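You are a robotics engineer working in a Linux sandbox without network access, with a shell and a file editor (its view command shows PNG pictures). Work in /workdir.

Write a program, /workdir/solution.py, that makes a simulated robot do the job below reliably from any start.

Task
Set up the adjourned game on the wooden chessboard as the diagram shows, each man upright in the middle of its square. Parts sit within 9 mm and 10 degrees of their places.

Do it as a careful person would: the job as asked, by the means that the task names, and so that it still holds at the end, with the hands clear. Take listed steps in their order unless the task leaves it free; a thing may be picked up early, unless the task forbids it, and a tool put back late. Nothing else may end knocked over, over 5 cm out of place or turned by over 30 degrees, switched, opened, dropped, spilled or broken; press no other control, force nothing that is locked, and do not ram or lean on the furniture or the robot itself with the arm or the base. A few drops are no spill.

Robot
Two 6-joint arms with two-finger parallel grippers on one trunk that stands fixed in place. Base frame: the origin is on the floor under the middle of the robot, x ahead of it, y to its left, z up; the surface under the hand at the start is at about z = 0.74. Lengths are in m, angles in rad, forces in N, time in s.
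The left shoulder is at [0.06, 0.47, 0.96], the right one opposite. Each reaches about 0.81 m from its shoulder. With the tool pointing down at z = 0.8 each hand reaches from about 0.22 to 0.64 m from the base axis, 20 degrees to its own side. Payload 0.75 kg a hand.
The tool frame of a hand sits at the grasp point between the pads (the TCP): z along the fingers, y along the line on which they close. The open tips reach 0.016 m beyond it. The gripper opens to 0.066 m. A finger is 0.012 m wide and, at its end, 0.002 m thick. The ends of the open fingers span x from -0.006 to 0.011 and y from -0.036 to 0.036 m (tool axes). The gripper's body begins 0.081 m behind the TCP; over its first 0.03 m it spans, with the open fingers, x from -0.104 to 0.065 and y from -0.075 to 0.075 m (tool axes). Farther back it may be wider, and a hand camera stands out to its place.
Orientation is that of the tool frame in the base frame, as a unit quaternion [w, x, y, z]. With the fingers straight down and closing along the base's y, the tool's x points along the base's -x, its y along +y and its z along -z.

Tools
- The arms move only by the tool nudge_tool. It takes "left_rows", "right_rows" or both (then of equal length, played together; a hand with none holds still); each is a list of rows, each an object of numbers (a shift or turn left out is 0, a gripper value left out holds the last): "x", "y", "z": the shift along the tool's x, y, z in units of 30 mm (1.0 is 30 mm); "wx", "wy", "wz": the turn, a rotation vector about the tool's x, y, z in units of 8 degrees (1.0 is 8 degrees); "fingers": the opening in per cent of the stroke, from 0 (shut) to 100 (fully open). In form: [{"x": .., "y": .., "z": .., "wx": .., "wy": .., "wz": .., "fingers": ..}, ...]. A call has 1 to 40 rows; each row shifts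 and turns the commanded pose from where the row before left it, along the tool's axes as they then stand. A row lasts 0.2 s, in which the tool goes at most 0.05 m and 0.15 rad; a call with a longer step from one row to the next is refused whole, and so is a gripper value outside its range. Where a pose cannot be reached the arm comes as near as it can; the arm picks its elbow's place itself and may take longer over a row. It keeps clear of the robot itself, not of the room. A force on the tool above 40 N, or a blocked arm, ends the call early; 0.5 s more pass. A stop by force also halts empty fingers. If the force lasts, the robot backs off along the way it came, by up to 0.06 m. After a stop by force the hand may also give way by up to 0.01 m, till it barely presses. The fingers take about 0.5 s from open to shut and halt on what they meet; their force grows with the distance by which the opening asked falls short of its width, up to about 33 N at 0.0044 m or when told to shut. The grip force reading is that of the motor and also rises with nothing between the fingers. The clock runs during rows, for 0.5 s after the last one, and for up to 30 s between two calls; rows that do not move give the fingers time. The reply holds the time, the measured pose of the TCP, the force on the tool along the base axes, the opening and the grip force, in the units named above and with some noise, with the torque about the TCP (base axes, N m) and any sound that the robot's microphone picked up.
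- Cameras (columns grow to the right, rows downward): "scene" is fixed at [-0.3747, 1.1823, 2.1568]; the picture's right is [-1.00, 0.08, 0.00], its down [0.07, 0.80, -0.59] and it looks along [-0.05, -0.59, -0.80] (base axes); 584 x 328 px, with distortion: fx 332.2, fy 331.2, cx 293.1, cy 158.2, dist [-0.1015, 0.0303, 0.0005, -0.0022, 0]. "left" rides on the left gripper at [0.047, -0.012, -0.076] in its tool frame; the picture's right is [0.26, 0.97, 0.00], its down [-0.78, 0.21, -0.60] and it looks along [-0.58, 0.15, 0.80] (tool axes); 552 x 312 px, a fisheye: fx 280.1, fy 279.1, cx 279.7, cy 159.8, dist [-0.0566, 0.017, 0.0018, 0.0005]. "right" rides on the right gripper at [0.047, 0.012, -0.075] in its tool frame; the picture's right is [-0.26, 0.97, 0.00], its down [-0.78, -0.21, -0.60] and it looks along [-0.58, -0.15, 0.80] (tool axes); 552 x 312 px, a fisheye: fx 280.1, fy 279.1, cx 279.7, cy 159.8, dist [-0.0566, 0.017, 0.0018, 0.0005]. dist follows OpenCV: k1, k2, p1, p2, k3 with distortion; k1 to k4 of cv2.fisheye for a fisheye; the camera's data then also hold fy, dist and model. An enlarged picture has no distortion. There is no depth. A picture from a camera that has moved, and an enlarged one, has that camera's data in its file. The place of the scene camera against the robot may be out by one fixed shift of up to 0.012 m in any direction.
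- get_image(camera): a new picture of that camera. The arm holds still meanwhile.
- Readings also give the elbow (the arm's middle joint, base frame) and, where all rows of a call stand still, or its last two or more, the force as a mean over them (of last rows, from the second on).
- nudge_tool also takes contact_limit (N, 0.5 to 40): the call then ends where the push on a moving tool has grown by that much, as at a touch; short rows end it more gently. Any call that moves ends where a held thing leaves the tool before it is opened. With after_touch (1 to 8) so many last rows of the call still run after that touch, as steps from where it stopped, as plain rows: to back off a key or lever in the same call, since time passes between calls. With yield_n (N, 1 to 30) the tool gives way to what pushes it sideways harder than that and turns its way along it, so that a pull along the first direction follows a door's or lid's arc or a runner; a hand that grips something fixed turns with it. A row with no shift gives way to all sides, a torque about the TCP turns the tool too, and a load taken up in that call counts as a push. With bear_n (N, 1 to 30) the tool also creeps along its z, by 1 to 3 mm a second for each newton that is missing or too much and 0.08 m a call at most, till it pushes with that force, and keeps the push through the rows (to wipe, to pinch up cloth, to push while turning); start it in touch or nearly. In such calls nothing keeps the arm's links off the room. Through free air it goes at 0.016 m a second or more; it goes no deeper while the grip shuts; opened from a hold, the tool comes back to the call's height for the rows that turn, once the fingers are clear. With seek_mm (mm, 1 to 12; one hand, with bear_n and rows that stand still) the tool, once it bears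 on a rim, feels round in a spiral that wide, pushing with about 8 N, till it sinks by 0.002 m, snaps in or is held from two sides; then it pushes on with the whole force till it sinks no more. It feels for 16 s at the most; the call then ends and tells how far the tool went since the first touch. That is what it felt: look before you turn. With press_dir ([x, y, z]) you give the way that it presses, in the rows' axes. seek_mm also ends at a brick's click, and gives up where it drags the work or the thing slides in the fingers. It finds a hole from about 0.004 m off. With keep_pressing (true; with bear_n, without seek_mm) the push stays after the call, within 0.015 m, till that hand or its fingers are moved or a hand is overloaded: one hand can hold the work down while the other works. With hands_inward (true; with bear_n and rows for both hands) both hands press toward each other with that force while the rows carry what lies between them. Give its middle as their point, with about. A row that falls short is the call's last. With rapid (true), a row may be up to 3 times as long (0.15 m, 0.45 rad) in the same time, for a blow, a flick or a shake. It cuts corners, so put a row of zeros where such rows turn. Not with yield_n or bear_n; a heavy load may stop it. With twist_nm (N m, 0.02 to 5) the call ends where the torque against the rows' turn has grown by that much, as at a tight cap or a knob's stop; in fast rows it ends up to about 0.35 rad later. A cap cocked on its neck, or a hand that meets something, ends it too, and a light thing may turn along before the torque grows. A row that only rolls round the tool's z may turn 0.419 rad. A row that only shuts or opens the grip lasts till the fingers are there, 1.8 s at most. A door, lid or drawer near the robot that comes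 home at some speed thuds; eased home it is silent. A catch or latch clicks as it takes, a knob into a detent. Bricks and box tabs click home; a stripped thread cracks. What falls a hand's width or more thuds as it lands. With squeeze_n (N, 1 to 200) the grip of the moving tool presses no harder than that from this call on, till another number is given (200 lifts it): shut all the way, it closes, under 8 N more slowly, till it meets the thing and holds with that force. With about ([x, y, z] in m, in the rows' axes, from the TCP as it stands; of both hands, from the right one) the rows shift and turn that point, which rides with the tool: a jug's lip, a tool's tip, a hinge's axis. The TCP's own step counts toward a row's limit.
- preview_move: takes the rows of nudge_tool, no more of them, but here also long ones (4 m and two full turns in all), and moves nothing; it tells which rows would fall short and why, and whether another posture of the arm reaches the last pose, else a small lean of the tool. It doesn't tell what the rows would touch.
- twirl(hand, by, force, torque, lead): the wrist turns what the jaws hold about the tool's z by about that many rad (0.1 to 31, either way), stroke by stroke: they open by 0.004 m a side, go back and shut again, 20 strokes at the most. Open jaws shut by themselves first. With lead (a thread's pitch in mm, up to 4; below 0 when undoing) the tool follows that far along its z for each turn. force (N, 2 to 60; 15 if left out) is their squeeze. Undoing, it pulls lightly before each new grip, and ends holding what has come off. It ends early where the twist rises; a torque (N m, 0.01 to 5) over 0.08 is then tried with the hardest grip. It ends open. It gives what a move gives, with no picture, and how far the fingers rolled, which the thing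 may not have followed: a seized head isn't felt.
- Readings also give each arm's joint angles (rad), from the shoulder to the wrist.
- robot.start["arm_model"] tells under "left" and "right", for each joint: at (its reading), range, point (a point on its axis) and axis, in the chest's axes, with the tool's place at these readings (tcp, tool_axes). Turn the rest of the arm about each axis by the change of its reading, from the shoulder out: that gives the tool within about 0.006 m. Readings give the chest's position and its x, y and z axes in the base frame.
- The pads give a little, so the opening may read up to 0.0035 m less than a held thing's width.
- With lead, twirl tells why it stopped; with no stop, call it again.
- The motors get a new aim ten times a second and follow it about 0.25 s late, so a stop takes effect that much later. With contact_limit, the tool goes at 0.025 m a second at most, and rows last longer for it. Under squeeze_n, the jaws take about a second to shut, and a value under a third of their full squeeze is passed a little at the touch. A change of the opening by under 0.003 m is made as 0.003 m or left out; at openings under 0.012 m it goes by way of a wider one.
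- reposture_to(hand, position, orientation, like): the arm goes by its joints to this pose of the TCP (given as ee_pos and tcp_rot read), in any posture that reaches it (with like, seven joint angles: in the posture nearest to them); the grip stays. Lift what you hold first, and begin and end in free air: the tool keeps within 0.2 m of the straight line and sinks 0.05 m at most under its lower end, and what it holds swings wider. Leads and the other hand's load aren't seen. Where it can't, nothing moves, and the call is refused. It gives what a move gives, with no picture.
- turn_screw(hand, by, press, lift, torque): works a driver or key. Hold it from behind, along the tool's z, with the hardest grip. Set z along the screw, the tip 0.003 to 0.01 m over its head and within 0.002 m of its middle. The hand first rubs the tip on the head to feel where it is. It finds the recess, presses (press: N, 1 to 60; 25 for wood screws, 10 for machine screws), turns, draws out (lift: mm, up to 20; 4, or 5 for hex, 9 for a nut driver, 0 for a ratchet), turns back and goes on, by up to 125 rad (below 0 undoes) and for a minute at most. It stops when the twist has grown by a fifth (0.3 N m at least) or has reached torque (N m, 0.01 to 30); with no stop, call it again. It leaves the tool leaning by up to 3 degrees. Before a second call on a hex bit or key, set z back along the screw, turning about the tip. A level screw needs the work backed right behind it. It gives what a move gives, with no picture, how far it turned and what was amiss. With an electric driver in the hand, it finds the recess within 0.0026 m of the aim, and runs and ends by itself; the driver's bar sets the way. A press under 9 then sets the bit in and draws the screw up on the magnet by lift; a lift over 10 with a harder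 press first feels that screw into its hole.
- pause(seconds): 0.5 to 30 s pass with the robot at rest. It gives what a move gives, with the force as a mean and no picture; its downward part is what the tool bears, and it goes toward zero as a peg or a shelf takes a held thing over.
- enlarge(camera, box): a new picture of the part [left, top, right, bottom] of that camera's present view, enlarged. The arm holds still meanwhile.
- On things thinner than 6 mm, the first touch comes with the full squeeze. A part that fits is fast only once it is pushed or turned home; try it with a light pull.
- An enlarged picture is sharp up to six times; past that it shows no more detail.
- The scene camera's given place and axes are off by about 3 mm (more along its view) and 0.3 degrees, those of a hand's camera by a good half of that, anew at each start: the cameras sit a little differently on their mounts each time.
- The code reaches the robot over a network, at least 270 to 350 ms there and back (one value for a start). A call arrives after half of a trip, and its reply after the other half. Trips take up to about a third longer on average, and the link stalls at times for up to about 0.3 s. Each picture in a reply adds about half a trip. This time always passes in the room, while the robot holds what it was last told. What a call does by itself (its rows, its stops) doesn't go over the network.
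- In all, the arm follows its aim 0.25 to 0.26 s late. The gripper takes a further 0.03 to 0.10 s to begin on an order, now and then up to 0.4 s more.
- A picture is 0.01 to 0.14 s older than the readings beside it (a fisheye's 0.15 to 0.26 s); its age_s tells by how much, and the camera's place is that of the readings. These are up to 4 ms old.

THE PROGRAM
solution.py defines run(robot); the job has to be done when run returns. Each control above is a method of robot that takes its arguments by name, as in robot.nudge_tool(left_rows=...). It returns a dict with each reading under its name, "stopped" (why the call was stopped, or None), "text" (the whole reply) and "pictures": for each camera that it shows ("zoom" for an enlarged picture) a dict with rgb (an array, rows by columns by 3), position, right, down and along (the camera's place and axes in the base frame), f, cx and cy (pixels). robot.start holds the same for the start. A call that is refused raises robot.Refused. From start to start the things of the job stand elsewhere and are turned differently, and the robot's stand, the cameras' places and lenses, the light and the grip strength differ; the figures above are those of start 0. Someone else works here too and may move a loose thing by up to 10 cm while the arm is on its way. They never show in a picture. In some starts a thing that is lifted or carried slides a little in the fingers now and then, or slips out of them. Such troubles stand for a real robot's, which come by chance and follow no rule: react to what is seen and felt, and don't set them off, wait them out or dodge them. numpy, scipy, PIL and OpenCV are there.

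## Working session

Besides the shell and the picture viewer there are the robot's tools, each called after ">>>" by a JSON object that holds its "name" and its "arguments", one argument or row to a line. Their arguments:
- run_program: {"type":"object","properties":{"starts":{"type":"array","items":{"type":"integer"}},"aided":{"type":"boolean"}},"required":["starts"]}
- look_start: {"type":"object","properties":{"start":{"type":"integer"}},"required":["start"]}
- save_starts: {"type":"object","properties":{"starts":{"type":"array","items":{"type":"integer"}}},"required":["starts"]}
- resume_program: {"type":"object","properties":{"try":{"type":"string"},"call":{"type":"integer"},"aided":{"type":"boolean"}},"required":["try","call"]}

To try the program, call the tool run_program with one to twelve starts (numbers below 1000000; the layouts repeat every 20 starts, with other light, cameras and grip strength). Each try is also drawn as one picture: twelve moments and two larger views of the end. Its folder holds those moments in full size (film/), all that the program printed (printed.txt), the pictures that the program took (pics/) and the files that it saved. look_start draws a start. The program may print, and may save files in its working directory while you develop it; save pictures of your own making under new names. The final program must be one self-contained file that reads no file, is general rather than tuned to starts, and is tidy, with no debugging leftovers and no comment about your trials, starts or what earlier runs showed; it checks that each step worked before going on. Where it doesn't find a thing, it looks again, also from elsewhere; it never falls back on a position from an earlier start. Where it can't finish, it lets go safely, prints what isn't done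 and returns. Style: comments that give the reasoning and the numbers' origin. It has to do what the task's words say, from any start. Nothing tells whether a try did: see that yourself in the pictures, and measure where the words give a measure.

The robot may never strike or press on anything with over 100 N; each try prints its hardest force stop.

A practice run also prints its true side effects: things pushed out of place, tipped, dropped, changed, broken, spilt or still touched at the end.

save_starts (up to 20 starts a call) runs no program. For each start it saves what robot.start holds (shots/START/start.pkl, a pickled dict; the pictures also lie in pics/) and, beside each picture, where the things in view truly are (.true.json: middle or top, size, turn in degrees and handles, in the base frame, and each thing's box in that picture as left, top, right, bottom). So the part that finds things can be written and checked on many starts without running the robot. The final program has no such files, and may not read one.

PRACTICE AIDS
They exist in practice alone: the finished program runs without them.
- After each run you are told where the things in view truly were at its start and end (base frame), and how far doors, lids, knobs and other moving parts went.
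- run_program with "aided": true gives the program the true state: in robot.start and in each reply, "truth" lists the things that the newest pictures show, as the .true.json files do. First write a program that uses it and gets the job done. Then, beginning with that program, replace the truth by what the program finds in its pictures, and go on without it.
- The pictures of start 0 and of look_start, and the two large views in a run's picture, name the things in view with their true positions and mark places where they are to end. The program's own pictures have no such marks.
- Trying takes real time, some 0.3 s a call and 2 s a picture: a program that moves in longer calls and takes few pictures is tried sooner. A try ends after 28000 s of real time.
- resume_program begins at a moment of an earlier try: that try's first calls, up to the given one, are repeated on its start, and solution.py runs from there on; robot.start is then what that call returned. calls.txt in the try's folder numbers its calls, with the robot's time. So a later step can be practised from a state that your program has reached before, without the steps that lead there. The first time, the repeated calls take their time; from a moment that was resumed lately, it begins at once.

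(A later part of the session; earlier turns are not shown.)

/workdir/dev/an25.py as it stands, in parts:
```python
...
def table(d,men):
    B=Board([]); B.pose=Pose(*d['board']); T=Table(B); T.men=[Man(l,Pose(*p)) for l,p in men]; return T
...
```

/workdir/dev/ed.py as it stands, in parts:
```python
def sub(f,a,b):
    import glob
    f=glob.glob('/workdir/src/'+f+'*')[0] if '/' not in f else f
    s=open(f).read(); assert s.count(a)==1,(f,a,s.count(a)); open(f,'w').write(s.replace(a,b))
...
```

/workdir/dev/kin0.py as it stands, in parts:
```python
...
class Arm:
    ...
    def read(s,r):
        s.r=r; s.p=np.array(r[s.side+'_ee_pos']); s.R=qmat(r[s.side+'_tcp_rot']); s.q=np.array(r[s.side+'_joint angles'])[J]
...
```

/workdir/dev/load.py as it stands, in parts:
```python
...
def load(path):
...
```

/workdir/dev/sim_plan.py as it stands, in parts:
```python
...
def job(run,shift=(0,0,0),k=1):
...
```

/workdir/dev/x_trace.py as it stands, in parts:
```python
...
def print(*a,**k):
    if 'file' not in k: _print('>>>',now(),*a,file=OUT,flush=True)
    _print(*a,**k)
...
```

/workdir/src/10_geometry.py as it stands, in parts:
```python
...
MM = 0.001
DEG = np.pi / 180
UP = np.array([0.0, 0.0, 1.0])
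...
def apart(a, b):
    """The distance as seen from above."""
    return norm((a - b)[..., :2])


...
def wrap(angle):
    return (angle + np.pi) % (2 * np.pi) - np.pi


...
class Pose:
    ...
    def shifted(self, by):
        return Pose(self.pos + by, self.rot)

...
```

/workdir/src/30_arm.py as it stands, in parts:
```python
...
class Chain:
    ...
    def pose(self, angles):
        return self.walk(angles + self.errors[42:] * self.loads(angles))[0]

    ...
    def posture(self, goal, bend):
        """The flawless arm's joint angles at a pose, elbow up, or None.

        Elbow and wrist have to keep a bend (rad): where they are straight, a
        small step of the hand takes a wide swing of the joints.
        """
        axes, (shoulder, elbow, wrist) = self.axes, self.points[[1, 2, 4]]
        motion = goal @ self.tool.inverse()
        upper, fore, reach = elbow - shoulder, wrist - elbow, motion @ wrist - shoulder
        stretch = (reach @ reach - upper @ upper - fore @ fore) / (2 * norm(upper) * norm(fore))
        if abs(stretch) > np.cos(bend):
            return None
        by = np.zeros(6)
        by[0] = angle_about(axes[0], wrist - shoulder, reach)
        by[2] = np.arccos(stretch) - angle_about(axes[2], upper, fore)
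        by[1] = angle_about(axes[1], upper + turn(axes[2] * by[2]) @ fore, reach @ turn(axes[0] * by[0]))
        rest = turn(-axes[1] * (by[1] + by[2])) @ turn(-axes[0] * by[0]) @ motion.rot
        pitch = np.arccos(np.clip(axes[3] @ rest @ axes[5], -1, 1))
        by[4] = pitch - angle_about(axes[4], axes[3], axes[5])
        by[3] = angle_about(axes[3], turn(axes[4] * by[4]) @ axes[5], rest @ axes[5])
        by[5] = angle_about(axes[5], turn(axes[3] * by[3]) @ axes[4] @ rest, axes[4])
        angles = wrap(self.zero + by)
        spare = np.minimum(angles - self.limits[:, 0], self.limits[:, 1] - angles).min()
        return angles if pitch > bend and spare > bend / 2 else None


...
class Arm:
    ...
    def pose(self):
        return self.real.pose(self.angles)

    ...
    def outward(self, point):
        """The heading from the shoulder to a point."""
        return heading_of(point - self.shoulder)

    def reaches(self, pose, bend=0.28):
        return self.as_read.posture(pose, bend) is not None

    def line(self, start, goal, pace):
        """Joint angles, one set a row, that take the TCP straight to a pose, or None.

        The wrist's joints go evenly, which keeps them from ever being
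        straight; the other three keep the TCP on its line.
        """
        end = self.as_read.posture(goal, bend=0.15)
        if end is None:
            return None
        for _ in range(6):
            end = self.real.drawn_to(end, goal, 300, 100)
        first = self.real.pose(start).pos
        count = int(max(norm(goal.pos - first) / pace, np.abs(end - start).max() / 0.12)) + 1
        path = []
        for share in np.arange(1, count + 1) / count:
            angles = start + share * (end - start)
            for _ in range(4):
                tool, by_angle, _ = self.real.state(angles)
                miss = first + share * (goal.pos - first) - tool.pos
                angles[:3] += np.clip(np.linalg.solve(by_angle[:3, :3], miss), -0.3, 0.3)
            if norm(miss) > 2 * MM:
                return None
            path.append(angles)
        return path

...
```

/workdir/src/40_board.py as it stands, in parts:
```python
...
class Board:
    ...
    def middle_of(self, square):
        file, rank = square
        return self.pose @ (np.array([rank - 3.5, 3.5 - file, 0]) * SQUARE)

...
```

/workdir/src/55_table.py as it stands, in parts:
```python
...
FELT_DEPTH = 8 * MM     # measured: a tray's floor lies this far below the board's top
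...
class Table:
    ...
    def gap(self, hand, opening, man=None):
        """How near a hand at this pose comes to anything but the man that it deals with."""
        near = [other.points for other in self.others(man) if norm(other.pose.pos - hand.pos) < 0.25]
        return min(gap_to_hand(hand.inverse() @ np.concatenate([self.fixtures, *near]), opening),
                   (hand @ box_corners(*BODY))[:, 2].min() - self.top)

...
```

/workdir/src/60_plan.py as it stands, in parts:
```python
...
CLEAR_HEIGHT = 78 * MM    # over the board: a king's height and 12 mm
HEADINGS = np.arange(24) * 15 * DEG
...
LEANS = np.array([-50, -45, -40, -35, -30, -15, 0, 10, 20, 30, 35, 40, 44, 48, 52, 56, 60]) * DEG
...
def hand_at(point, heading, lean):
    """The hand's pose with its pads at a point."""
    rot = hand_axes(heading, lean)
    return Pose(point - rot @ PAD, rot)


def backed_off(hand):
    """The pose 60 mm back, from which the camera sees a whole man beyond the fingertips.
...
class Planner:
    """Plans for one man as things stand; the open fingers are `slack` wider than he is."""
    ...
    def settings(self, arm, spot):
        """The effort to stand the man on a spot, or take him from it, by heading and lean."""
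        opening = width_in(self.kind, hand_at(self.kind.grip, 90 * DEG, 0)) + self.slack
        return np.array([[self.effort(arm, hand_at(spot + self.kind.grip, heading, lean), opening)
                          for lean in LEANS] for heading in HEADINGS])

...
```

```bash
cd /workdir && cat src/65_body.py; cat dev/sim_plan.py dev/x_trace.py dev/common.py dev/ed.py dev/build.sh dev/load.py dev/an25.py dev/show.py dev/brief.py
```

```text
# ---------------------------------------------------------------------------
# Getting about, and looking
# ---------------------------------------------------------------------------

NO_LOAD = np.zeros((0, 3))
HAND_CORNERS = np.r_[box_corners(*BODY), finger_corners(STROKE, 1)[-1], finger_corners(STROKE, -1)[-1]]


def aimed_at(spot, heading, lean, distance):
    """The hand's pose from which its camera sees a spot between the fingertips."""
    rot = hand_axes(heading, lean)
    sight = CAMERA_AT * [1, 0, 1] + distance * turn([0, -27 * DEG, 0]) @ UP
    return Pose(spot - rot @ sight, rot)


class Pilot:
    """Takes the hands about, one at a time, above all men wherever they may be by now."""

    def __init__(self, table):
        self.table = table

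    def too_low_by(self, hand, load):
        return max(self.table.top + CLEAR_HEIGHT - (hand @ np.r_[HAND_CORNERS, load])[:, 2].min(), 0)

    def raised(self, hand, load=NO_LOAD):
        return hand.shifted(UP * self.too_low_by(hand, load))

    def is_clear(self, arm, leg, load):
        return all(self.too_low_by(hand, load) < 6 * MM and self.table.gap(hand, arm.opening) > 4 * MM
                   for hand in map(arm.real.pose, leg))

    def route(self, arm, goal, load=NO_LOAD):
        """Legs that go up, across and down, or None."""
        start, end = self.raised(arm.pose, load), self.raised(goal, load)
        up = [start] if start.pos[2] > arm.pose.pos[2] + 3 * MM else []
        down = [goal] if end.pos[2] > goal.pos[2] + MM else []
        heading = arm.outward((start.pos + end.pos) / 2)
        drawn_in = Pose(arm.shoulder + 0.38 * level(heading), hand_axes(heading, 0))
        for across in ([end], [drawn_in, end]):
            legs = []
            for pose in up + across + down:
                leg = arm.line(legs[-1][-1] if legs else arm.angles, pose, 0.035 if pose in across else 0.02)
                if leg is None or pose in across and not self.is_clear(arm, leg, load):
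                    break
                legs.append(leg)
            else:
                return legs
        return None

    def travel(self, arm, goal, load=NO_LOAD):
        legs = self.route(arm, goal, load)
        if legs is None:
            raise Trouble(f"the {arm.side} arm has no clear way to {goal.pos.round(3)}")
        arm.follow(*legs)

    def park(self, arm):
        """Takes a hand up in front of its shoulder, out of the other's way."""
        rest = Pose(arm.shoulder * [1, 1.05, 1] + [0.27, 0, 0.06], hand_axes(0, 0))
        if norm(arm.pose.pos - rest.pos) > 0.04:
            self.travel(arm, rest)

    def visit(self, arm, *poses):
        """Takes the open hand to the first of these poses that it can reach; tells if it did."""
        for pose in poses:
            if arm.reaches(pose) and self.table.gap(pose, STROKE) > 20 * MM:
                self.park(arm.other)
                legs = self.route(arm, pose)
                if legs:
                    arm.follow(*legs)
                    if arm.opening < STROKE - 3 * MM:
                        arm.set_fingers(STROKE)
                    return True
        return False


class Scout:
    """Finds the board, the diagram and the men with the hands' cameras."""

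    def __init__(self, arms, table, pilot):
        self.arms, self.table, self.board, self.pilot = arms, table, table.board, pilot
        self.given_up = collections.Counter()    # men that were looked for everywhere

    def by_distance(self, spot):
        return sorted(self.arms, key=lambda arm: apart(arm.shoulder, spot))

    def find_board(self, arm):
        """Looks till one picture spans all the board's ranks and files: its pose, and that picture."""
        spots = itertools.cycle(flat_grid([0.4, 0.55, 0.3], [0, -0.2, 0.2]).reshape(-1, 3))
        spot = self.board.pose.pos if self.board.pose else None
        for attempt in range(15):
            spot = next(spots) if spot is None else spot
            heading = arm.outward(spot)
            out = min(apart(spot, arm.shoulder) - 0.18, 0.48) - 0.03 * (attempt % 3)
            place = arm.shoulder + out * level(heading + (0, 10, -10, 20, -20)[attempt % 5] * DEG)
            place[2] = TABLE_Z + 0.3
            self.pilot.visit(arm, Pose(place, hand_axes(heading_of(spot - place), 10 * DEG)))
            view = arm.look(width=1.5)
            spot, pose = self.board.pose_in(view)
            if pose:
                return pose, view
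        raise Trouble("the wooden board was not found")

    def calibrate(self, arm):
        """Sights the board from poses that differ in every joint, which tells the arm's errors."""
        pose, view = self.find_board(arm)
        self.board.pose = self.board.pose or pose
        self.board.sight(arm, view, pose)
        views = []
        heading, out = arm.outward(pose.pos), apart(pose.pos, arm.shoulder)
        for back, side, up, twist, lean in [
                (0.16, 0, 0.22, 0, 0), (0.07, 0.14, 0.2, -80, -8), (0.1, 0.1, 0.14, -45, 0),
                (0.2, 0.12, 0.13, -35, 15), (0.22, 0, 0.13, 0, 30), (0.2, -0.12, 0.2, 40, 5),
                (0.08, -0.14, 0.13, 75, 0), (0.02, 0, 0.15, 0, -25), (0.1, 0, 0.12, 0, 8)]:
            places = [self.board.pose.pos + turn(UP * heading) @ [-max(back, out - reach), side, up]
                      for reach in (0.54, 0.46)]
            axes = hand_axes(heading + twist * DEG, lean * DEG)
            if self.pilot.visit(arm, *(Pose(place, axes) for place in places)):
                view = arm.look()
                if self.board.sight(arm, view, self.board.pose):
                    views.append(view)
        if len(views) < 3:
            raise Trouble(f"the {arm.side} camera saw too little of the board")
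        return views

    def read_diagram(self, arm):
        """Reads the position off the sheet, till each square's reading leads by two pictures."""
        votes = {square: collections.Counter() for square in itertools.product(range(8), repeat=2)}
        sheet, unread = None, list(votes)
        # Till the sheet is found, the view swings ever wider from straight across the board.
        for attempt, swung in enumerate([0, -20, 20, 0, -40, 40, -10, 10, -60, 60, 0, -30, 30, -80, 80]):
            place = self.board.pose.pos + [-0.04, (0.1, 0.04, 0.16, 0.22)[attempt % 4], 0.26 - attempt % 3 * 0.03]
            place += max(apart(place, arm.shoulder) - 0.62, 0) * -level(arm.outward(place))
            if sheet is None:
                spot = place + 0.35 * level(swung * DEG) - UP * 0.12
            else:
                spot = sheet @ np.r_[(np.mean(unread, axis=0) - 3.5) * PRINTED_SQUARE / 2, 0]
            if self.pilot.visit(arm, Pose(place, hand_axes(heading_of(spot - place), 38 * DEG))):
                view = arm.look(spot, width=0.8)
                seen = diagram_in(view)
                sheet = seen or sheet
                for square, ink in printed_squares(view, seen).items() if seen else ():
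                    votes[square].update({letter_for(ink)} - {None})
            unread = [square for square, count in votes.items()
                      if 2 * max(count.values(), default=0) - count.total() < 2]
            if not unread:
                letters = {square: max(count, key=count.get) for square, count in votes.items()}
                self.table.position = {square: letter for square, letter in letters.items() if letter}
                paper = flat_grid(*np.linspace(*SHEET, 20).T).reshape(-1, 3) * PRINTED_SQUARE
                self.table.fixtures = np.r_[PLATFORM, sheet @ paper]
                return
        raise Trouble("the diagram could not be read")

    def views_of(self, spot):
        """Pictures of a spot from up to four sides; the farther arm helps if the nearer can't."""
        views = []
        for arm in self.by_distance(spot):
            for twist in (-75, -25, 25, 75) if len(views) < 3 else ():
                poses = [aimed_at(spot, arm.outward(spot) + share * twist * DEG, lean * DEG, distance)
                         for share in (1, 0.6) for lean, distance in [(5, 0.26), (20, 0.29), (-10, 0.26)]]
                if self.pilot.visit(arm, *poses):
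                    views.append(self.board.align(arm.look(spot, width=1.05)))
        return views

    def survey(self, *spots):
        shots = [(self.views_of(spot), spot) for spot in (np.r_[spot[:2], self.table.top] for spot in spots)]
        for find in (self.table.find_standing, self.table.find_fallen):
            for views, spot in shots:
                if len(views) > 1:
                    find(views, spot)

    def look_round(self, *spots):
        """Takes stock round these spots, and ever farther from them while a man is missing."""
        self.survey(*spots)
        others = self.board.pose.pos + flat_grid([-0.15, 0.02, 0.19], np.arange(-2, 3) * 0.2).reshape(-1, 3)
        for spot in sorted(others, key=lambda other: apart(np.array(spots), other).min()):
            if not self.table.missing - self.given_up:
                return
            self.survey(spot)
        self.given_up = self.table.missing

    def follow_board(self):
        """Finds the board again after it was moved; the men on it have gone along."""
        pose, _ = self.find_board(self.by_distance(self.board.pose.pos)[0])
        pose.pos[2] = self.table.top
        for man in self.table.men:
            on_board = self.board.pose.inverse() @ man.pose
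            if np.abs(on_board.pos).max() < BOARD_HALF:
                man.pose = pose @ on_board
        self.board.pose, self.board.has_moved = pose, False


exec(open('dev/load.py').read())
POS={(ord(s[1])-97,int(s[2])-1):s[0] for s in 'Kg1 Qd4 Re1 Bb3 Ng5 Pa4 Pf2 Ph3 kg8 qc7 rf8 bb7 nd7 pa6 pf7 pg6'.split()}
def job(run,shift=(0,0,0),k=1):
    d=load2(run)
    class R: start=d['start']
    J=Job(R); J.board.pose=Pose(*d['board']).shifted(shift); J.table.position=POS
    for A in J.arms: A.real.set_errors(d['err'][A.side])
    J.table.men=[Man(l,Pose(*p).shifted(shift)) for l,p in [e for e in d['log'] if 'after' in e][k]['after']]
    sheet=Pose(J.board.pose.pos+[.3,.05,.128],np.c_[[0,-1,0],[.5,0,.866],[-.866,0,.5]])
    J.table.fixtures=np.r_[PLATFORM,sheet@(flat_grid(*np.linspace(*SHEET, 20).T).reshape(-1, 3) * PRINTED_SQUARE)]
    return J
MINB=[9]
def _fo(s,*legs,**k):
    s.angles=legs[-1][-1]; MINB[0]=min(MINB[0],min(q[4] for l in legs for q in l))
Arm.follow=_fo
def play(J,show=True):
    n=0
    while True:
        t=time.time(); p=J.next_plan()
        if not p: break
        n+=1; h=p.man.pose@p.grip; g=p.goal@p.grip; A=p.arm; M=Move(p,J.table,J.pilot); MINB[0]=9; err=''; ly=is_lying(p.man.pose)
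        try:
            J.pilot.park(A.other); J.pilot.travel(A,backed_off(h)); A.move(h); M.held=p.grip.inverse(); J.table.men.remove(p.man); M.bring_over(p.goal); A.move(M.resting(p.goal)); A.move(backed_off(A.pose))
        except Trouble as e: err=str(e)
        if p.man not in J.table.men: J.table.men.append(p.man)
        if show and p.effort>show or err: print(p.man,'lying'*int(ly),p.arm.side,'%.1f'%p.effort,(J.board.pose.inverse()@p.goal.pos)[:2]/SQUARE,'tilt %.0f'%(tilt_of(p.goal)/DEG),'lean',*['%.0f'%(np.arctan2(-x.rot[2,0],-x.rot[2,2])/DEG) for x in(h,g)],'twist',*['%.0f'%(wrap(heading_of(x.rot[:,1])-np.pi/2-p.arm.outward(x.pos))/DEG) for x in(h,g)],'cpu %.0f'%(time.time()-t),'pitch %.2f'%MINB[0],err,flush=True)
        p.man.pose=p.goal if is_lying(p.goal) else Pose(p.goal.pos).spun(heading_of(p.goal.rot[:,0]))
    J.finish(); print('carries',n)
if sys.argv[0].endswith('sim_plan.py'): play(job(sys.argv[1],np.r_[float(sys.argv[2]),float(sys.argv[3]),0]),4.5)
JOB=[None]; STRUTH={}; CT=[0]
def W_():
    b=[t for t in JOB[0].arms[0].robot.start.get('truth',[]) if 'board' in t['name']]
    return JOB[0].board.pose@Pose(b[0]['centre'][:2]+[0.753],turn(UP*(b[0]['yaw']+90)*DEG)).inverse() if b else None
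def tr(man,mid):
    W=W_(); T=[t for t in TRUTH[0] if t['name'].replace('wooden ','')==str(man)]
    if W is None or not T: return ''
    t=min(T,key=lambda t:norm(W@t['centre']-mid)); return f"| true-est {F((W@t['centre']-mid)*1e3)} tilt {t['tilt']} z {t['foot_top_z'][0]}"
def now(): return CALLS[-1]['t'] if CALLS else 0
def hook(cls,name,before=None,after=None):
    f=getattr(cls,name)
    def g(s,*a,**k):
        if before: before(s,*a,**k)
        t=time.process_time(); r=f(s,*a,**k); CT[0]=time.process_time()-t
        if after: after(s,r,*a,**k)
        return r
    setattr(cls,name,g)
def tag(t): TAG[0]=t
FIT=[None]; _fit=fit
def fit(views,kind,pose,*a,**k):
    r=_fit(views,kind,pose,*a,**k); FIT[0]=(r[0],pose,r[1]); FITS.append(r); return r
FITS=[]
def note(kind): LOG[-1].setdefault('fits',[]).append((kind.name,FIT[0][0],pp(FIT[0][1]),pp(FIT[0][2])))
hook(Arm,'view_of',after=lambda s,v,p:LOG[-1].update(pose=pp(v.pose),hand=pp(s.pose),t=now(),men=[(m.letter,pp(m.pose)) for m in JOB[0].table.men]))
hook(Scout,'find_board',lambda s,*a:tag('find'),lambda s,*a:tag('cal'))
hook(Scout,'calibrate',after=lambda s,r,A:P('cal',A.side,now(),len(r),s.board.pose.pos*1e3,'mount',A.real.mount_flaw.pos*1e3,len(r)))
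hook(Board,'align',after=lambda s,r,v:LOG[-1].update(told=LOG[-1]['pose'],pose=pp(v.pose)))
hook(Scout,'read_diagram',lambda s,A:tag('diagram'),lambda s,r,A:P('diagram',now(),sum(e['tag']=='diagram' for e in LOG),' '.join(sorted(l+name_of(q) for q,l in s.table.position.items()))))
def _rf(s,r,*a,**k): s.score=r[0]
hook(Man,'refit',after=_rf)
SV={}
def _vo(s,r,spot): SV[id(r)]=len(LOG)-1
hook(Scout,'views_of',lambda s,*a,**k:tag('survey%d'%len(LOG)),_vo)
def _s0(s,*a):
    s.was=s.missing
    for m in s.men: m.__dict__.pop('score',0)
def _sv(s,r,views,spot):
    P('survey',now(),'pic',SV[id(views)],spot*1e3,'cpu %.0f'%CT[0],' '.join(f"{m.letter}{'_'*int(is_lying(m.pose))}:{m.score:.2f}" for m in s.men if hasattr(m,'score')),'missing',''.join(s.missing.elements()),'n',len(s.men))
    LOG[SV[id(views)]].update(spot=spot,after=[(m.letter,pp(m.pose)) for m in s.men])
hook(Table,'find_standing',_s0,_sv); hook(Table,'find_fallen',_s0,lambda s,*a:s.was and _sv(s,*a))
def _pl(s,p):
    if p: h=p.man.pose@p.grip; g=p.goal@p.grip; P('PLAN',now(),p.man,p.arm.side,'lying'*int(is_lying(p.man.pose)),'effort %.1f'%p.effort,p.man.pose.pos*1e3,'to',(s.board.pose.inverse()@p.goal.pos)[:2]/SQUARE,'tilt %.0f'%(tilt_of(p.goal)/DEG),'lean',*['%.0f'%(np.arctan2(-x.rot[2,0],-x.rot[2,2])/DEG) for x in(h,g)],'twist',*['%.0f'%(wrap(heading_of(x.rot[:,1])-np.pi/2-p.arm.outward(x.pos))/DEG) for x in(h,g)],'cpu %.0f'%CT[0])
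hook(Job,'next_plan',after=_pl)
hook(Move,'pick_up',lambda s:tag('pick '+str(s.man)),lambda s,r:(P('   shut %.1f of %.1f'%(s.arm.opening*1e3,width_in(s.kind,s.plan.grip)*1e3),'head at',s.held@s.kind.grip*1e3),tag('set '+str(s.man))))
_loc=Move.locate
def _l(s,*a,**k):
    try: return _loc(s,*a,**k)
    finally: note(s.kind); P('   locate',len(LOG)-1,'%.2f'%FIT[0][0],(FIT[0][2].pos-FIT[0][1].pos)[:2]*1e3,tr(s.man,s.man.middle))
Move.locate=_l
def _i0(s): s.h0=s.held; FITS.clear()
def _ih(s,r):
    A=s.arm; FIT[0]=(best_of(FITS)[0],A.pose@s.h0,A.pose@s.held); note(s.kind); P('   inhand',len(LOG)-1,'%.2f'%FIT[0][0],'op %.1f'%(A.opening*1e3),'head',s.held@s.kind.grip*1e3,'turn',s.h0.step_to(s.held)[3:]/DEG,'tilt %.0f'%(tilt_of(A.pose@s.held)/DEG),tr(s.man,A.pose@s.held@s.kind.middle))
hook(Move,'see_in_hand',_i0,_ih)
def _fin(s):
    P('FINAL',' '.join(f"{l}{name_of(q)}:{min([apart(m.pose.pos,s.board.middle_of(q))*1e3 for m in s.table.men if m.letter==l and not is_lying(m.pose)]+[999]):.1f}" for q,l in s.table.position.items()))
hook(Job,'finish',_fin)
_print=print
def print(*a,**k):
    if 'file' not in k: _print('>>>',now(),*a,file=OUT,flush=True)
    _print(*a,**k)
_init=Job.__init__
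def _i(s,r): _init(s,r); JOB[0]=s; ARMS.update(left=s.arms[0],right=s.arms[1])
Job.__init__=_i
_run=run
def run(robot):
    t0=time.time()
    try: _run(Rb(robot))
    finally:
        J=JOB[0]
        for e in LOG: e['pic']=dict(e['pic'],rgb=cv2.imencode('.jpg',e['pic']['rgb'],[1,97,cv2.IMWRITE_JPEG_SAMPLING_FACTOR,cv2.IMWRITE_JPEG_SAMPLING_FACTOR_444])[1])
        pickle.dump(dict(start=robot.start,log=LOG,calls=CALLS,truth=robot.start.get('truth',[]),board=pp(J.board.pose),err={A.side:A.real.errors for A in J.arms}),open('log.pkl','wb'))
        P('END',now(),'real %.0f cpu %.0f'%(time.time()-t0,time.process_time()),len(LOG),'pics',len(CALLS),'calls')
import pickle, time
LOG=[]; TAG=['']; TRUTH=[[]]; OUT=open('notes.txt','w'); ARMS={}
def F(a): return '[ '+' '.join('%.1f'%x for x in a)+' ]' if isinstance(a,np.ndarray) else a
def P(*a): print(*map(F,a),file=OUT,flush=True)
def pp(p): return (p.pos,p.rot)
class Rb:
    def __init__(s,robot): s.r=robot; TRUTH[0]=robot.start.get('truth',[])
    def __getattr__(s,k): return getattr(s.r,k)
    def enlarge(s,camera,box):
        r=s.r.enlarge(camera=camera,box=box); A=ARMS[camera]; TRUTH[0]=r.get('truth',[])
        LOG.append(dict(tag=TAG[0],side=camera,pic=r['pictures']['zoom'],q=A.angles,op=A.opening,truth=TRUTH[0]))
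        return r
    def nudge_tool(s,**k):
        r=s.r.nudge_tool(**k); side='left' if 'left_rows' in k else 'right'
        CALLS.append(dict(tag=TAG[0],side=side,k=k,text=r['text'],t=r['t'],stopped=r['stopped'],op=r[side+'_opening'],force=r[side+'_contact_force'],grip=r[side+'_grip_force'],npic=len(LOG)))
        if r['stopped']: P('STOPPED',r['t'],r['stopped'])
        return r
CALLS=[]
_follow=Arm.follow
def _f(s,*legs,**k):
    q0=s.angles
    try: _follow(s,*legs,**k)
    finally:
        full=[q0]+[q for l in legs for q in l]
        CALLS[-1].update(q0=q0,goal=full[-1],last=full[-1]-full[-2],q=s.angles,drive=s.drive.copy(),miss=s.pose@PAD-s.real.pose(full[-1])@PAD)
Arm.follow=_f
def sub(f,a,b):
    import glob
    f=glob.glob('/workdir/src/'+f+'*')[0] if '/' not in f else f
    s=open(f).read(); assert s.count(a)==1,(f,a,s.count(a)); open(f,'w').write(s.replace(a,b))
def cut(f,a,z,b):
    import glob
    f=glob.glob('/workdir/src/'+f+'*')[0] if '/' not in f else f
    s=open(f).read(); assert s.count(a)==1,(f,a,s.count(a)); i=s.index(a); j=s.index(z,i+1) if z else len(s); open(f,'w').write(s[:i]+b+s[j:])
#!/bin/sh
cd /workdir; if [ $# -gt 0 ]; then cat src/*.py dev/common.py "$@" > solution.py; else cat src/*.py > solution.py; fi; python3 -c "import solution"
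import pickle,sys,glob,time
sys.path.insert(0,'/workdir/dev'); from viz import *
exec(compile(''.join(open(f).read() for f in sorted(glob.glob('/workdir/src/*.py'))),'all','exec'))
np.set_printoptions(precision=1,suppress=True,linewidth=200,floatmode='fixed',sign=' ')
def load(path):
    d=pickle.load(open(path+'/log.pkl','rb'))
    class R: start=d['start']
    arms={s:Arm(R,s) for s in('left','right')}; B=Board(list(arms.values())); B.pose=Pose(*d['board'])
    for s,A in arms.items():
        A.real.set_errors(d['err'][s]*np.r_[np.ones(42),np.zeros(6)])
    def view(e):
        A=arms[e['side']]; A.angles=e['q']; A.opening=e['op']; return A.view_of(e['pic'])
    for e in d['log']:
        if e['tag'] in('find','cal','diagram','tray'): B.sight(arms[e['side']],view(e))
    b=[t for t in d['truth'] if 'board' in t['name']][0]
    W=B.pose@Pose(b['centre'][:2]+[0.753],turn(UP*(b['yaw']+90)*DEG)).inverse()
    return d,arms,B,W,view
KN={k.name:k for k in KINDS.values()}
def draw(v,items,crop=None,size=240):
    im=np.ascontiguousarray(v.rgb.astype(np.uint8)); 
    px=outline(v,items[0][0],items[0][1])[0]; c=(px.max(0)+px.min(0))/2; h=np.ptp(px,axis=0).max()*.65
    if crop is False: c=v.centre; h=276
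    sc=size/(2*h); im=cv2.warpAffine(im,np.c_[np.eye(2)*sc,(h-c)*sc],(size,size),flags=cv2.INTER_LINEAR)
    for k,p,col in items:
        for q in outline(v,k,p)[0]: cv2.circle(im,tuple(np.rint((q-c+h)*sc*4).astype(int)),2,col if sample(v.clear,q)>.99 else (0,0,255),-1,cv2.LINE_AA,2)
    return im
def label(im,t): cv2.putText(im,t,(2,12),0,.42,(0,0,0),3); cv2.putText(im,t,(2,12),0,.42,(255,255,0),1); return im
def load2(run):
    d=pickle.load(open(f'/workdir/runs/{run}/log.pkl','rb')); return d
def view2(e):
    pic=dict(e['pic'],rgb=cv2.imdecode(e['pic']['rgb'],1)); v=View(pic,Pose(*e['pose']))
    for side in (-1,1): v.hide(Pose(*e['hand'])@finger_corners(e['op'],side),margin=.015)
    return v
exec(open('dev/load.py').read())
def surveys(d):
    for i,e in enumerate(d['log']):
        if 'after' in e: yield i,e,[view2(x) for x in d['log'][:i+1] if x['tag']==e['tag']]
def table(d,men):
    B=Board([]); B.pose=Pose(*d['board']); T=Table(B); T.men=[Man(l,Pose(*p)) for l,p in men]; return T
if __name__=='__main__' and sys.argv[0].endswith('an25.py'):
 for run in sys.argv[1:]:
  d=load2(run)
  for i,e,V in surveys(d):
    T=table(d,e['after']); out=[]
    for m in T.men:
        if norm((m.middle-e['spot'])[:2])<SEARCH_RADIUS and sum(m.share_in(v) for v in V)>2:
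            R=[v.without(T.others(m)) for v in V]; s,p=m.refit(R)
            out.append((s,m.letter+':%.2f'%s+'('+' '.join('%.0f'%(100*m.refit([v],MM)[0]) for v in R if m.share_in(v)>.5)+')d%.0f'%(norm((m.middle-e['spot'])[:2])*100)))
    R=[v.without(T.men) for v in V]; F=[]
    for st in ({l:k.standing for l,k in KINDS.items()},{'P':KINDS['P'].lying,'R':KINDS['R'].lying}):
        G=T.guesses(V,e['spot'],st); F.append((len(G),*max([(round(float(m.refit(R)[0]),2),m.letter) for m in G[:25] if sum(m.share_in(v) for v in R)>1.2],default=(0,''))))
    print(run[4:],i,len(V),*[o[1] for o in sorted(out)[:3]],'false',F,flush=True)
import sys,re
exec(open('/workdir/dev/load.py').read())
d=load2(sys.argv[1]); ims=[]; size=int(sys.argv[4])
for i,e in enumerate(d['log']):
    if re.search(sys.argv[2],f"#{i}# "+e['tag']) and len(ims)<36:
        v=view2(e)
        if 'fits' in e and len(sys.argv)<6:
            n,s,p0,p1=e['fits'][-1]; im=label(draw(v,[(KN[n],Pose(*p1),(255,0,0))],size=size),f"{i} {e['tag']} {s:.2f}")
        else:
            im=np.ascontiguousarray(v.rgb.astype(np.uint8))
            last=[x for x in d['log'][i:] if x['tag']==e['tag'] and 'after' in x]
            for l,p in (last[0]['after'] if last else e.get('men',[])):
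                m=Man(l,Pose(*p))
                if m.share_in(v)>0:
                    for q in outline(v,m.kind,m.pose,48)[0]: cv2.circle(im,tuple(np.rint(q).astype(int)),1,(255,0,0),-1)
                    cv2.putText(im,l,tuple(np.rint(q).astype(int)),0,.7,(0,255,255),2)
            im=label(cv2.resize(im,(size,int(size*im.shape[0]/im.shape[1])),interpolation=cv2.INTER_AREA),f"{i} "+e['tag'])
        ims.append(im)
mont(ims,int(sys.argv[3]))
import sys,re,glob,numpy as np
for f in sorted(glob.glob(f'/workdir/runs/{sys.argv[1]}*/notes.txt')):
    L=open(f).read().split('\n'); print('==',f.split('/')[-2],[l for l in L if l.startswith('END')],'plans',sum(l.startswith('PLAN') for l in L))
    sc=lambda k:sorted((float(l.split()[2]),int(l.split()[1])) for l in L if l.startswith('   '+k))[:3]
    print('  ',*[l[l.index('mount'):] for l in L if l.startswith('cal')],*[l.split()[2]+(' ok' if l.endswith('Bb3 Kg1 Ng5 Pa4 Pf2 Ph3 Qd4 Re1 bb7 kg8 nd7 pa6 pf7 pg6 qc7 rf8') else l) for l in L if l.startswith('diagram')],'locate',sc('locate'),'inhand',sc('inhand'),'survey',[min(re.findall(r':(0\.\d\d)',l),default='') for l in L if l.startswith('survey')][:12])
    for l in [l for l in L if l.startswith('>>>') or l.startswith('FINAL')][:10]: print('  ',l[:230])
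```

```bash
cd /workdir && cat > dev/an29.py <<'E'
exec(open('dev/sim_plan.py').read())
J=job('012_start10')
q=[m for m in J.table.men if m.letter=='q'][0]
T=J.board.middle_of((2,6)); print(T*1e3,[apart(A.shoulder,T) for A in J.arms], q.pose.pos*1e3)
P=Planner(J.arms,J.table,q,16*MM,[])
for A in J.arms:
    S=P.settings(A,T); print(A.side,S.min())
    for h in HEADINGS:
        tw=wrap(h-A.outward(T))
        if abs(tw)<25*DEG:
            for lean in LEANS[-6:]:
                hand=hand_at(T+q.kind.grip,h,lean)
                ps=(hand,backed_off(hand),hand.shifted(UP*(CLEAR_HEIGHT+FELT_DEPTH)))
                Q=[A.as_read.posture(p,0.01) for p in ps]
                print('  tw %.0f lean %.0f'%(tw/DEG,lean/DEG),[A.reaches(p) for p in ps],['-' if x is None else '%.2f %.2f %.2f'%(x[2],x[4],x[3]) for x in Q],'gap %.0f'%(1e3*J.table.gap(hand,.032,q)))
    print(A.as_read.limits.T*10)
E
python3 dev/an29.py
```

```text
[626.0  -0.7 752.6] [np.float64(0.7360718663059752), np.float64(0.7354805112189083)] [ 566.0 -390.3  745.5]
left inf
  tw -20 lean 40 [False, True, False] ['-', '0.73 0.79 0.41', '-'] gap 81
  tw -20 lean 44 [False, True, False] ['-', '0.86 0.67 0.52', '-'] gap 74
  tw -20 lean 48 [False, True, False] ['0.60 0.64 0.57', '0.95 0.58 0.67', '0.52 0.80 0.46'] gap 66
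  tw -20 lean 52 [False, True, True] ['0.72 0.53 0.74', '1.03 0.50 0.85', '0.68 0.66 0.59'] gap 58
  tw -20 lean 56 [False, True, True] ['0.81 0.46 0.97', '1.09 0.45 1.09', '0.80 0.56 0.76'] gap 51
  tw -20 lean 60 [False, True, True] ['0.87 0.42 1.23', '1.15 0.43 1.35', '0.88 0.49 0.97'] gap 43
  tw -5 lean 40 [False, True, False] ['-', '0.87 0.64 0.13', '-'] gap 81
  tw -5 lean 44 [False, True, True] ['0.62 0.59 0.14', '0.98 0.50 0.18', '0.51 0.79 0.11'] gap 74
  tw -5 lean 48 [False, True, True] ['0.75 0.44 0.20', '1.07 0.37 0.26', '0.70 0.61 0.15'] gap 66
  tw -5 lean 52 [False, False, True] ['0.86 0.31 0.31', '1.15 0.25 0.41', '0.83 0.46 0.21'] gap 58
  tw -5 lean 56 [False, False, True] ['0.93 0.19 0.56', '1.21 0.15 0.78', '0.93 0.33 0.31'] gap 50
  tw -5 lean 60 [False, False, False] ['1.00 0.11 1.24', '1.27 0.11 1.68', '1.00 0.21 0.52'] gap 41
  tw 10 lean 40 [False, True, False] ['-', '0.85 0.67 -0.23', '-'] gap 81
  tw 10 lean 44 [False, True, False] ['0.59 0.63 -0.25', '0.96 0.53 -0.31', '0.47 0.82 -0.20'] gap 74
  tw 10 lean 48 [False, True, True] ['0.73 0.48 -0.35', '1.05 0.41 -0.43', '0.67 0.65 -0.27'] gap 66
  tw 10 lean 52 [False, True, True] ['0.83 0.35 -0.51', '1.13 0.31 -0.64', '0.80 0.50 -0.36'] gap 58
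  tw 10 lean 56 [False, False, True] ['0.91 0.26 -0.80', '1.19 0.23 -1.00', '0.90 0.38 -0.51'] gap 51
  tw 10 lean 60 [False, False, True] ['0.98 0.20 -1.30', '1.25 0.21 -1.54', '0.98 0.28 -0.77'] gap 43
  tw 25 lean 40 [False, True, False] ['-', '0.65 0.87 -0.46', '-'] gap 81
  tw 25 lean 44 [False, True, False] ['-', '0.78 0.75 -0.57', '-'] gap 74
  tw 25 lean 48 [False, True, False] ['-', '0.88 0.66 -0.71', '0.37 0.91 -0.51'] gap 66
  tw 25 lean 52 [False, True, True] ['0.63 0.63 -0.77', '0.96 0.60 -0.88', '0.59 0.75 -0.64'] gap 58
  tw 25 lean 56 [False, True, True] ['0.73 0.56 -0.97', '1.03 0.55 -1.08', '0.72 0.66 -0.80'] gap 51
  tw 25 lean 60 [False, True, True] ['0.80 0.52 -1.19', '1.08 0.53 -1.29', '0.81 0.59 -0.98'] gap 43
[[-30.5 -18.2   0.3 -30.5 -18.3 -30.5]
 [ 30.5  12.2  31.1  30.5  22.0  30.5]]
right inf
  tw -25 lean 40 [False, True, False] ['-', '0.66 0.86 -0.46', '-'] gap 81
  tw -25 lean 44 [False, True, False] ['-', '0.79 0.75 -0.57', '-'] gap 74
  tw -25 lean 48 [False, True, False] ['-', '0.89 0.66 -0.71', '0.40 0.90 -0.51'] gap 66
  tw -25 lean 52 [False, True, True] ['0.64 0.62 -0.78', '0.97 0.59 -0.88', '0.60 0.75 -0.64'] gap 58
  tw -25 lean 56 [False, True, True] ['0.74 0.56 -0.97', '1.03 0.55 -1.08', '0.73 0.65 -0.80'] gap 51
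  tw -25 lean 60 [False, True, True] ['0.81 0.52 -1.19', '1.09 0.53 -1.29', '0.82 0.59 -0.99'] gap 43
  tw -10 lean 40 [False, True, False] ['-', '0.85 0.66 -0.23', '-'] gap 81
  tw -10 lean 44 [False, True, False] ['0.60 0.62 -0.25', '0.97 0.53 -0.31', '0.48 0.82 -0.20'] gap 74
  tw -10 lean 48 [False, True, True] ['0.74 0.47 -0.35', '1.06 0.41 -0.43', '0.68 0.64 -0.27'] gap 66
  tw -10 lean 52 [False, True, True] ['0.84 0.35 -0.52', '1.13 0.31 -0.64', '0.81 0.50 -0.36'] gap 58
  tw -10 lean 56 [False, False, True] ['0.92 0.25 -0.81', '1.20 0.23 -1.00', '0.91 0.38 -0.51'] gap 51
  tw -10 lean 60 [False, False, False] ['0.98 0.20 -1.31', '1.25 0.21 -1.55', '0.99 0.28 -0.77'] gap 43
  tw 5 lean 40 [False, True, False] ['-', '0.88 0.63 0.13', '-'] gap 81
  tw 5 lean 44 [False, True, True] ['0.62 0.59 0.14', '0.99 0.50 0.18', '0.52 0.78 0.11'] gap 74
  tw 5 lean 48 [False, True, True] ['0.76 0.44 0.21', '1.08 0.37 0.26', '0.71 0.61 0.15'] gap 66
  tw 5 lean 52 [False, False, True] ['0.86 0.30 0.32', '1.15 0.25 0.42', '0.83 0.46 0.21'] gap 58
  tw 5 lean 56 [False, False, True] ['0.94 0.19 0.57', '1.22 0.15 0.79', '0.93 0.33 0.32'] gap 51
  tw 5 lean 60 [False, False, False] ['1.00 0.11 1.27', '1.27 0.11 1.69', '1.01 0.21 0.53'] gap 43
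  tw 20 lean 40 [False, True, False] ['-', '0.74 0.79 0.41', '-'] gap 81
  tw 20 lean 44 [False, True, False] ['-', '0.86 0.67 0.52', '-'] gap 74
  tw 20 lean 48 [False, True, False] ['0.61 0.63 0.57', '0.95 0.58 0.67', '0.53 0.79 0.47'] gap 66
  tw 20 lean 52 [False, True, True] ['0.73 0.53 0.75', '1.03 0.50 0.86', '0.69 0.66 0.60'] gap 58
  tw 20 lean 56 [False, True, True] ['0.81 0.46 0.97', '1.10 0.45 1.09', '0.80 0.56 0.76'] gap 51
  tw 20 lean 60 [False, True, True] ['0.88 0.42 1.24', '1.15 0.43 1.35', '0.88 0.49 0.97'] gap 43
[[-30.5 -18.2   0.3 -30.5 -18.3 -30.5]
 [ 30.5  12.2  31.1  30.5  22.0  30.5]]
```

```bash
cd /workdir && sed -i "s/'%.2f %.2f %.2f'%(x\[2\],x\[4\],x\[3\])/'%.2f %.2f %.2f'%(x[1],x[2],x[4])/; s/<25\*DEG/<12*DEG/" dev/an29.py && python3 dev/an29.py | head -16; python3 - <<'E'
import pickle
d=pickle.load(open('/workdir/runs/012_start10/log.pkl','rb'))
print(d['start']['arm_model']['left'])
import numpy as np
q=np.array([c['q'] for c in d['calls'] if 'q' in c]); print(q.max(0),q.min(0))
E
```

```text
[626.0  -0.7 752.6] [np.float64(0.7360718663059752), np.float64(0.7354805112189083)] [ 566.0 -390.3  745.5]
left inf
  tw -5 lean 40 [False, True, False] ['-', '0.94 0.87 0.64', '-'] gap 81
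  tw -5 lean 44 [False, True, True] ['1.17 0.62 0.59', '0.90 0.98 0.50', '1.08 0.51 0.79'] gap 74
  tw -5 lean 48 [False, True, True] ['1.12 0.75 0.44', '0.88 1.07 0.37', '1.00 0.70 0.61'] gap 66
  tw -5 lean 52 [False, False, True] ['1.09 0.86 0.31', '0.86 1.15 0.25', '0.96 0.83 0.46'] gap 58
  tw -5 lean 56 [False, False, True] ['1.07 0.93 0.19', '0.85 1.21 0.15', '0.93 0.93 0.33'] gap 50
  tw -5 lean 60 [False, False, False] ['1.07 1.00 0.11', '0.85 1.27 0.11', '0.91 1.00 0.21'] gap 41
  tw 10 lean 40 [False, True, False] ['-', '0.95 0.85 0.67', '-'] gap 81
  tw 10 lean 44 [False, True, False] ['1.19 0.59 0.63', '0.92 0.96 0.53', '1.10 0.47 0.82'] gap 74
  tw 10 lean 48 [False, True, True] ['1.13 0.73 0.48', '0.89 1.05 0.41', '1.02 0.67 0.65'] gap 66
  tw 10 lean 52 [False, True, True] ['1.10 0.83 0.35', '0.87 1.13 0.31', '0.97 0.80 0.50'] gap 58
  tw 10 lean 56 [False, False, True] ['1.08 0.91 0.26', '0.86 1.19 0.23', '0.94 0.90 0.38'] gap 51
  tw 10 lean 60 [False, False, True] ['1.08 0.98 0.20', '0.86 1.25 0.21', '0.92 0.98 0.28'] gap 43
[[-30.5 -18.2   0.3 -30.5 -18.3 -30.5]
 [ 30.5  12.2  31.1  30.5  22.0  30.5]]
{'at': [1.0739, 0.42953, 0.0, 0.93131, 0.0007, 1.80397, 1.06744], 'range': [[-3.05433, 3.05433], [-1.81514, 1.22173], [0.0, 0.0], [0.03491, 3.10669], [-3.05433, 3.05433], [-1.8326, 2.19911], [-3.05433, 3.05433]], 'point': [[0.06, 0.47, -0.048], [0.06, 0.47, 0.0], [0.06, 0.47, 0.0], [0.1454, 0.3126, 0.248], [0.2386, 0.1406, 0.2897], [0.2852, 0.0547, 0.3105], [0.284, 0.0568, 0.2058]], 'axis': [[0.0, 0.0, -1.0], [0.8791, 0.4767, 0.0], [0.0, 0.0, 0.0], [0.8791, 0.4767, 0.0], [-0.4662, 0.8597, -0.2085], [0.8791, 0.4766, -0.0007], [0.0117, -0.02, 0.9997]], 'slides': [False, False, False, False, False, False, False], 'tcp': [0.283, 0.0587, 0.1108], 'tool_axes':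 [[-0.9999, 0.0058, 0.011], [0.006, 0.9998, 0.02], [-0.0109, 0.02, -0.9997]]}
[1.20660703 1.0990049  2.17284997 1.08671078 1.65493514 1.81701052] [-0.13253047 -0.28795457  0.51298212 -1.00904915  0.39822351 -1.98609786]
```

```bash
cd /workdir && python3 - <<'E'
exec(open('/workdir/dev/ed.py').read())
sub('30','''"""The flawless arm's joint angles at a pose, elbow up, or None.''','''"""Roughly the joint angles at a pose, elbow up, or None.''')
sub('30','''        angles = wrap(self.zero + by)
''','''        zero_errors = (self.errors.reshape(8, 6)[:6, 3:] * axes).sum(axis=1)
        angles = wrap(self.zero + by - zero_errors)
''')
sub('30','spare > bend / 2','spare > bend / 5')
sub('30','return self.as_read.posture(pose, bend)','return self.real.posture(pose, bend)')
sub('30','end = self.as_read.posture(goal','end = self.real.posture(goal')
E
(python3 dev/sim_plan.py 012_start10 0 0 > /tmp/a.txt & python3 dev/sim_plan.py 012_start10 0.02 0 > /tmp/b.txt; wait; cat /tmp/a.txt /tmp/b.txt)
```

```text
black queen  right 5.5 [ 2.5  1.5] tilt 0 lean 44 44 twist 36 5 cpu 0 pitch 0.48 
black knight  right 4.8 [ 2.5  0.5] tilt 0 lean 40 40 twist 76 8 cpu 0 pitch 0.49 
black bishop  right 6.9 [-3.0 -1.5] tilt 0 lean -0 -0 twist -1 1 cpu 5 pitch 0.51 
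black pawn  right 5.0 [-3.0  0.0] tilt 0 lean -0 -0 twist -2 -4 cpu 5 pitch 0.75 
carries 22
black knight  right 6.8 [ 2.5  0.5] tilt 0 lean 44 44 twist -90 -6 cpu 5 pitch 0.41 
black bishop  right 8.4 [-3.0 -1.5] tilt 0 lean -0 -0 twist -0 2 cpu 5 pitch 0.43 
black bishop  left 5.4 [ 2.5  2.5] tilt 0 lean 44 44 twist -18 -9 cpu 1 pitch 0.46 
black rook  right 4.8 [ 3.5 -1.5] tilt 0 lean 40 40 twist -44 0 cpu 0 pitch 0.51 
black pawn  right 5.1 [-3.0  0.0] tilt 0 lean -0 -0 twist -1 -2 cpu 5 pitch 0.64 
white knight  left 5.5 [-3.0  1.5] tilt 0 lean 20 20 twist 54 52 cpu 3 pitch 0.91 
Not done: the black queen is not on c7
carries 20
```

>>> {"name": "save_starts", "arguments": {
  "starts": [30,50,70,90]
}}

```text
shots/30: start.pkl, pics/000_scene.true.json, pics/000_right.true.json, pics/000_left.true.json
shots/50: start.pkl, pics/000_scene.true.json, pics/000_right.true.json, pics/000_left.true.json
shots/70: start.pkl, pics/000_scene.true.json, pics/000_right.true.json, pics/000_left.true.json
shots/90: start.pkl, pics/000_scene.true.json, pics/000_right.true.json, pics/000_left.true.json
```

```bash
cd /workdir && dev/build.sh dev/x_trace.py && python3 - <<'E'
import json,glob
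for s in (10,30,50,70,90):
    for f in glob.glob(f'/workdir/shots/{s}/pics/*scene*.true.json'):
        T=json.load(open(f)); T=T if isinstance(T,list) else T.get('things',T)
        print(s,[(t['name'],t['centre'],t.get('yaw')) for t in T if 'board' in t['name']])
E
```

```text
10 [('wooden chessboard', [0.535, -0.056, 0.746], -88.0)]
30 [('wooden chessboard', [0.535, -0.056, 0.746], -88.0)]
50 [('wooden chessboard', [0.535, -0.056, 0.746], -88.0)]
70 [('wooden chessboard', [0.535, -0.056, 0.746], -88.0)]
90 [('wooden chessboard', [0.535, -0.056, 0.746], -88.0)]
```

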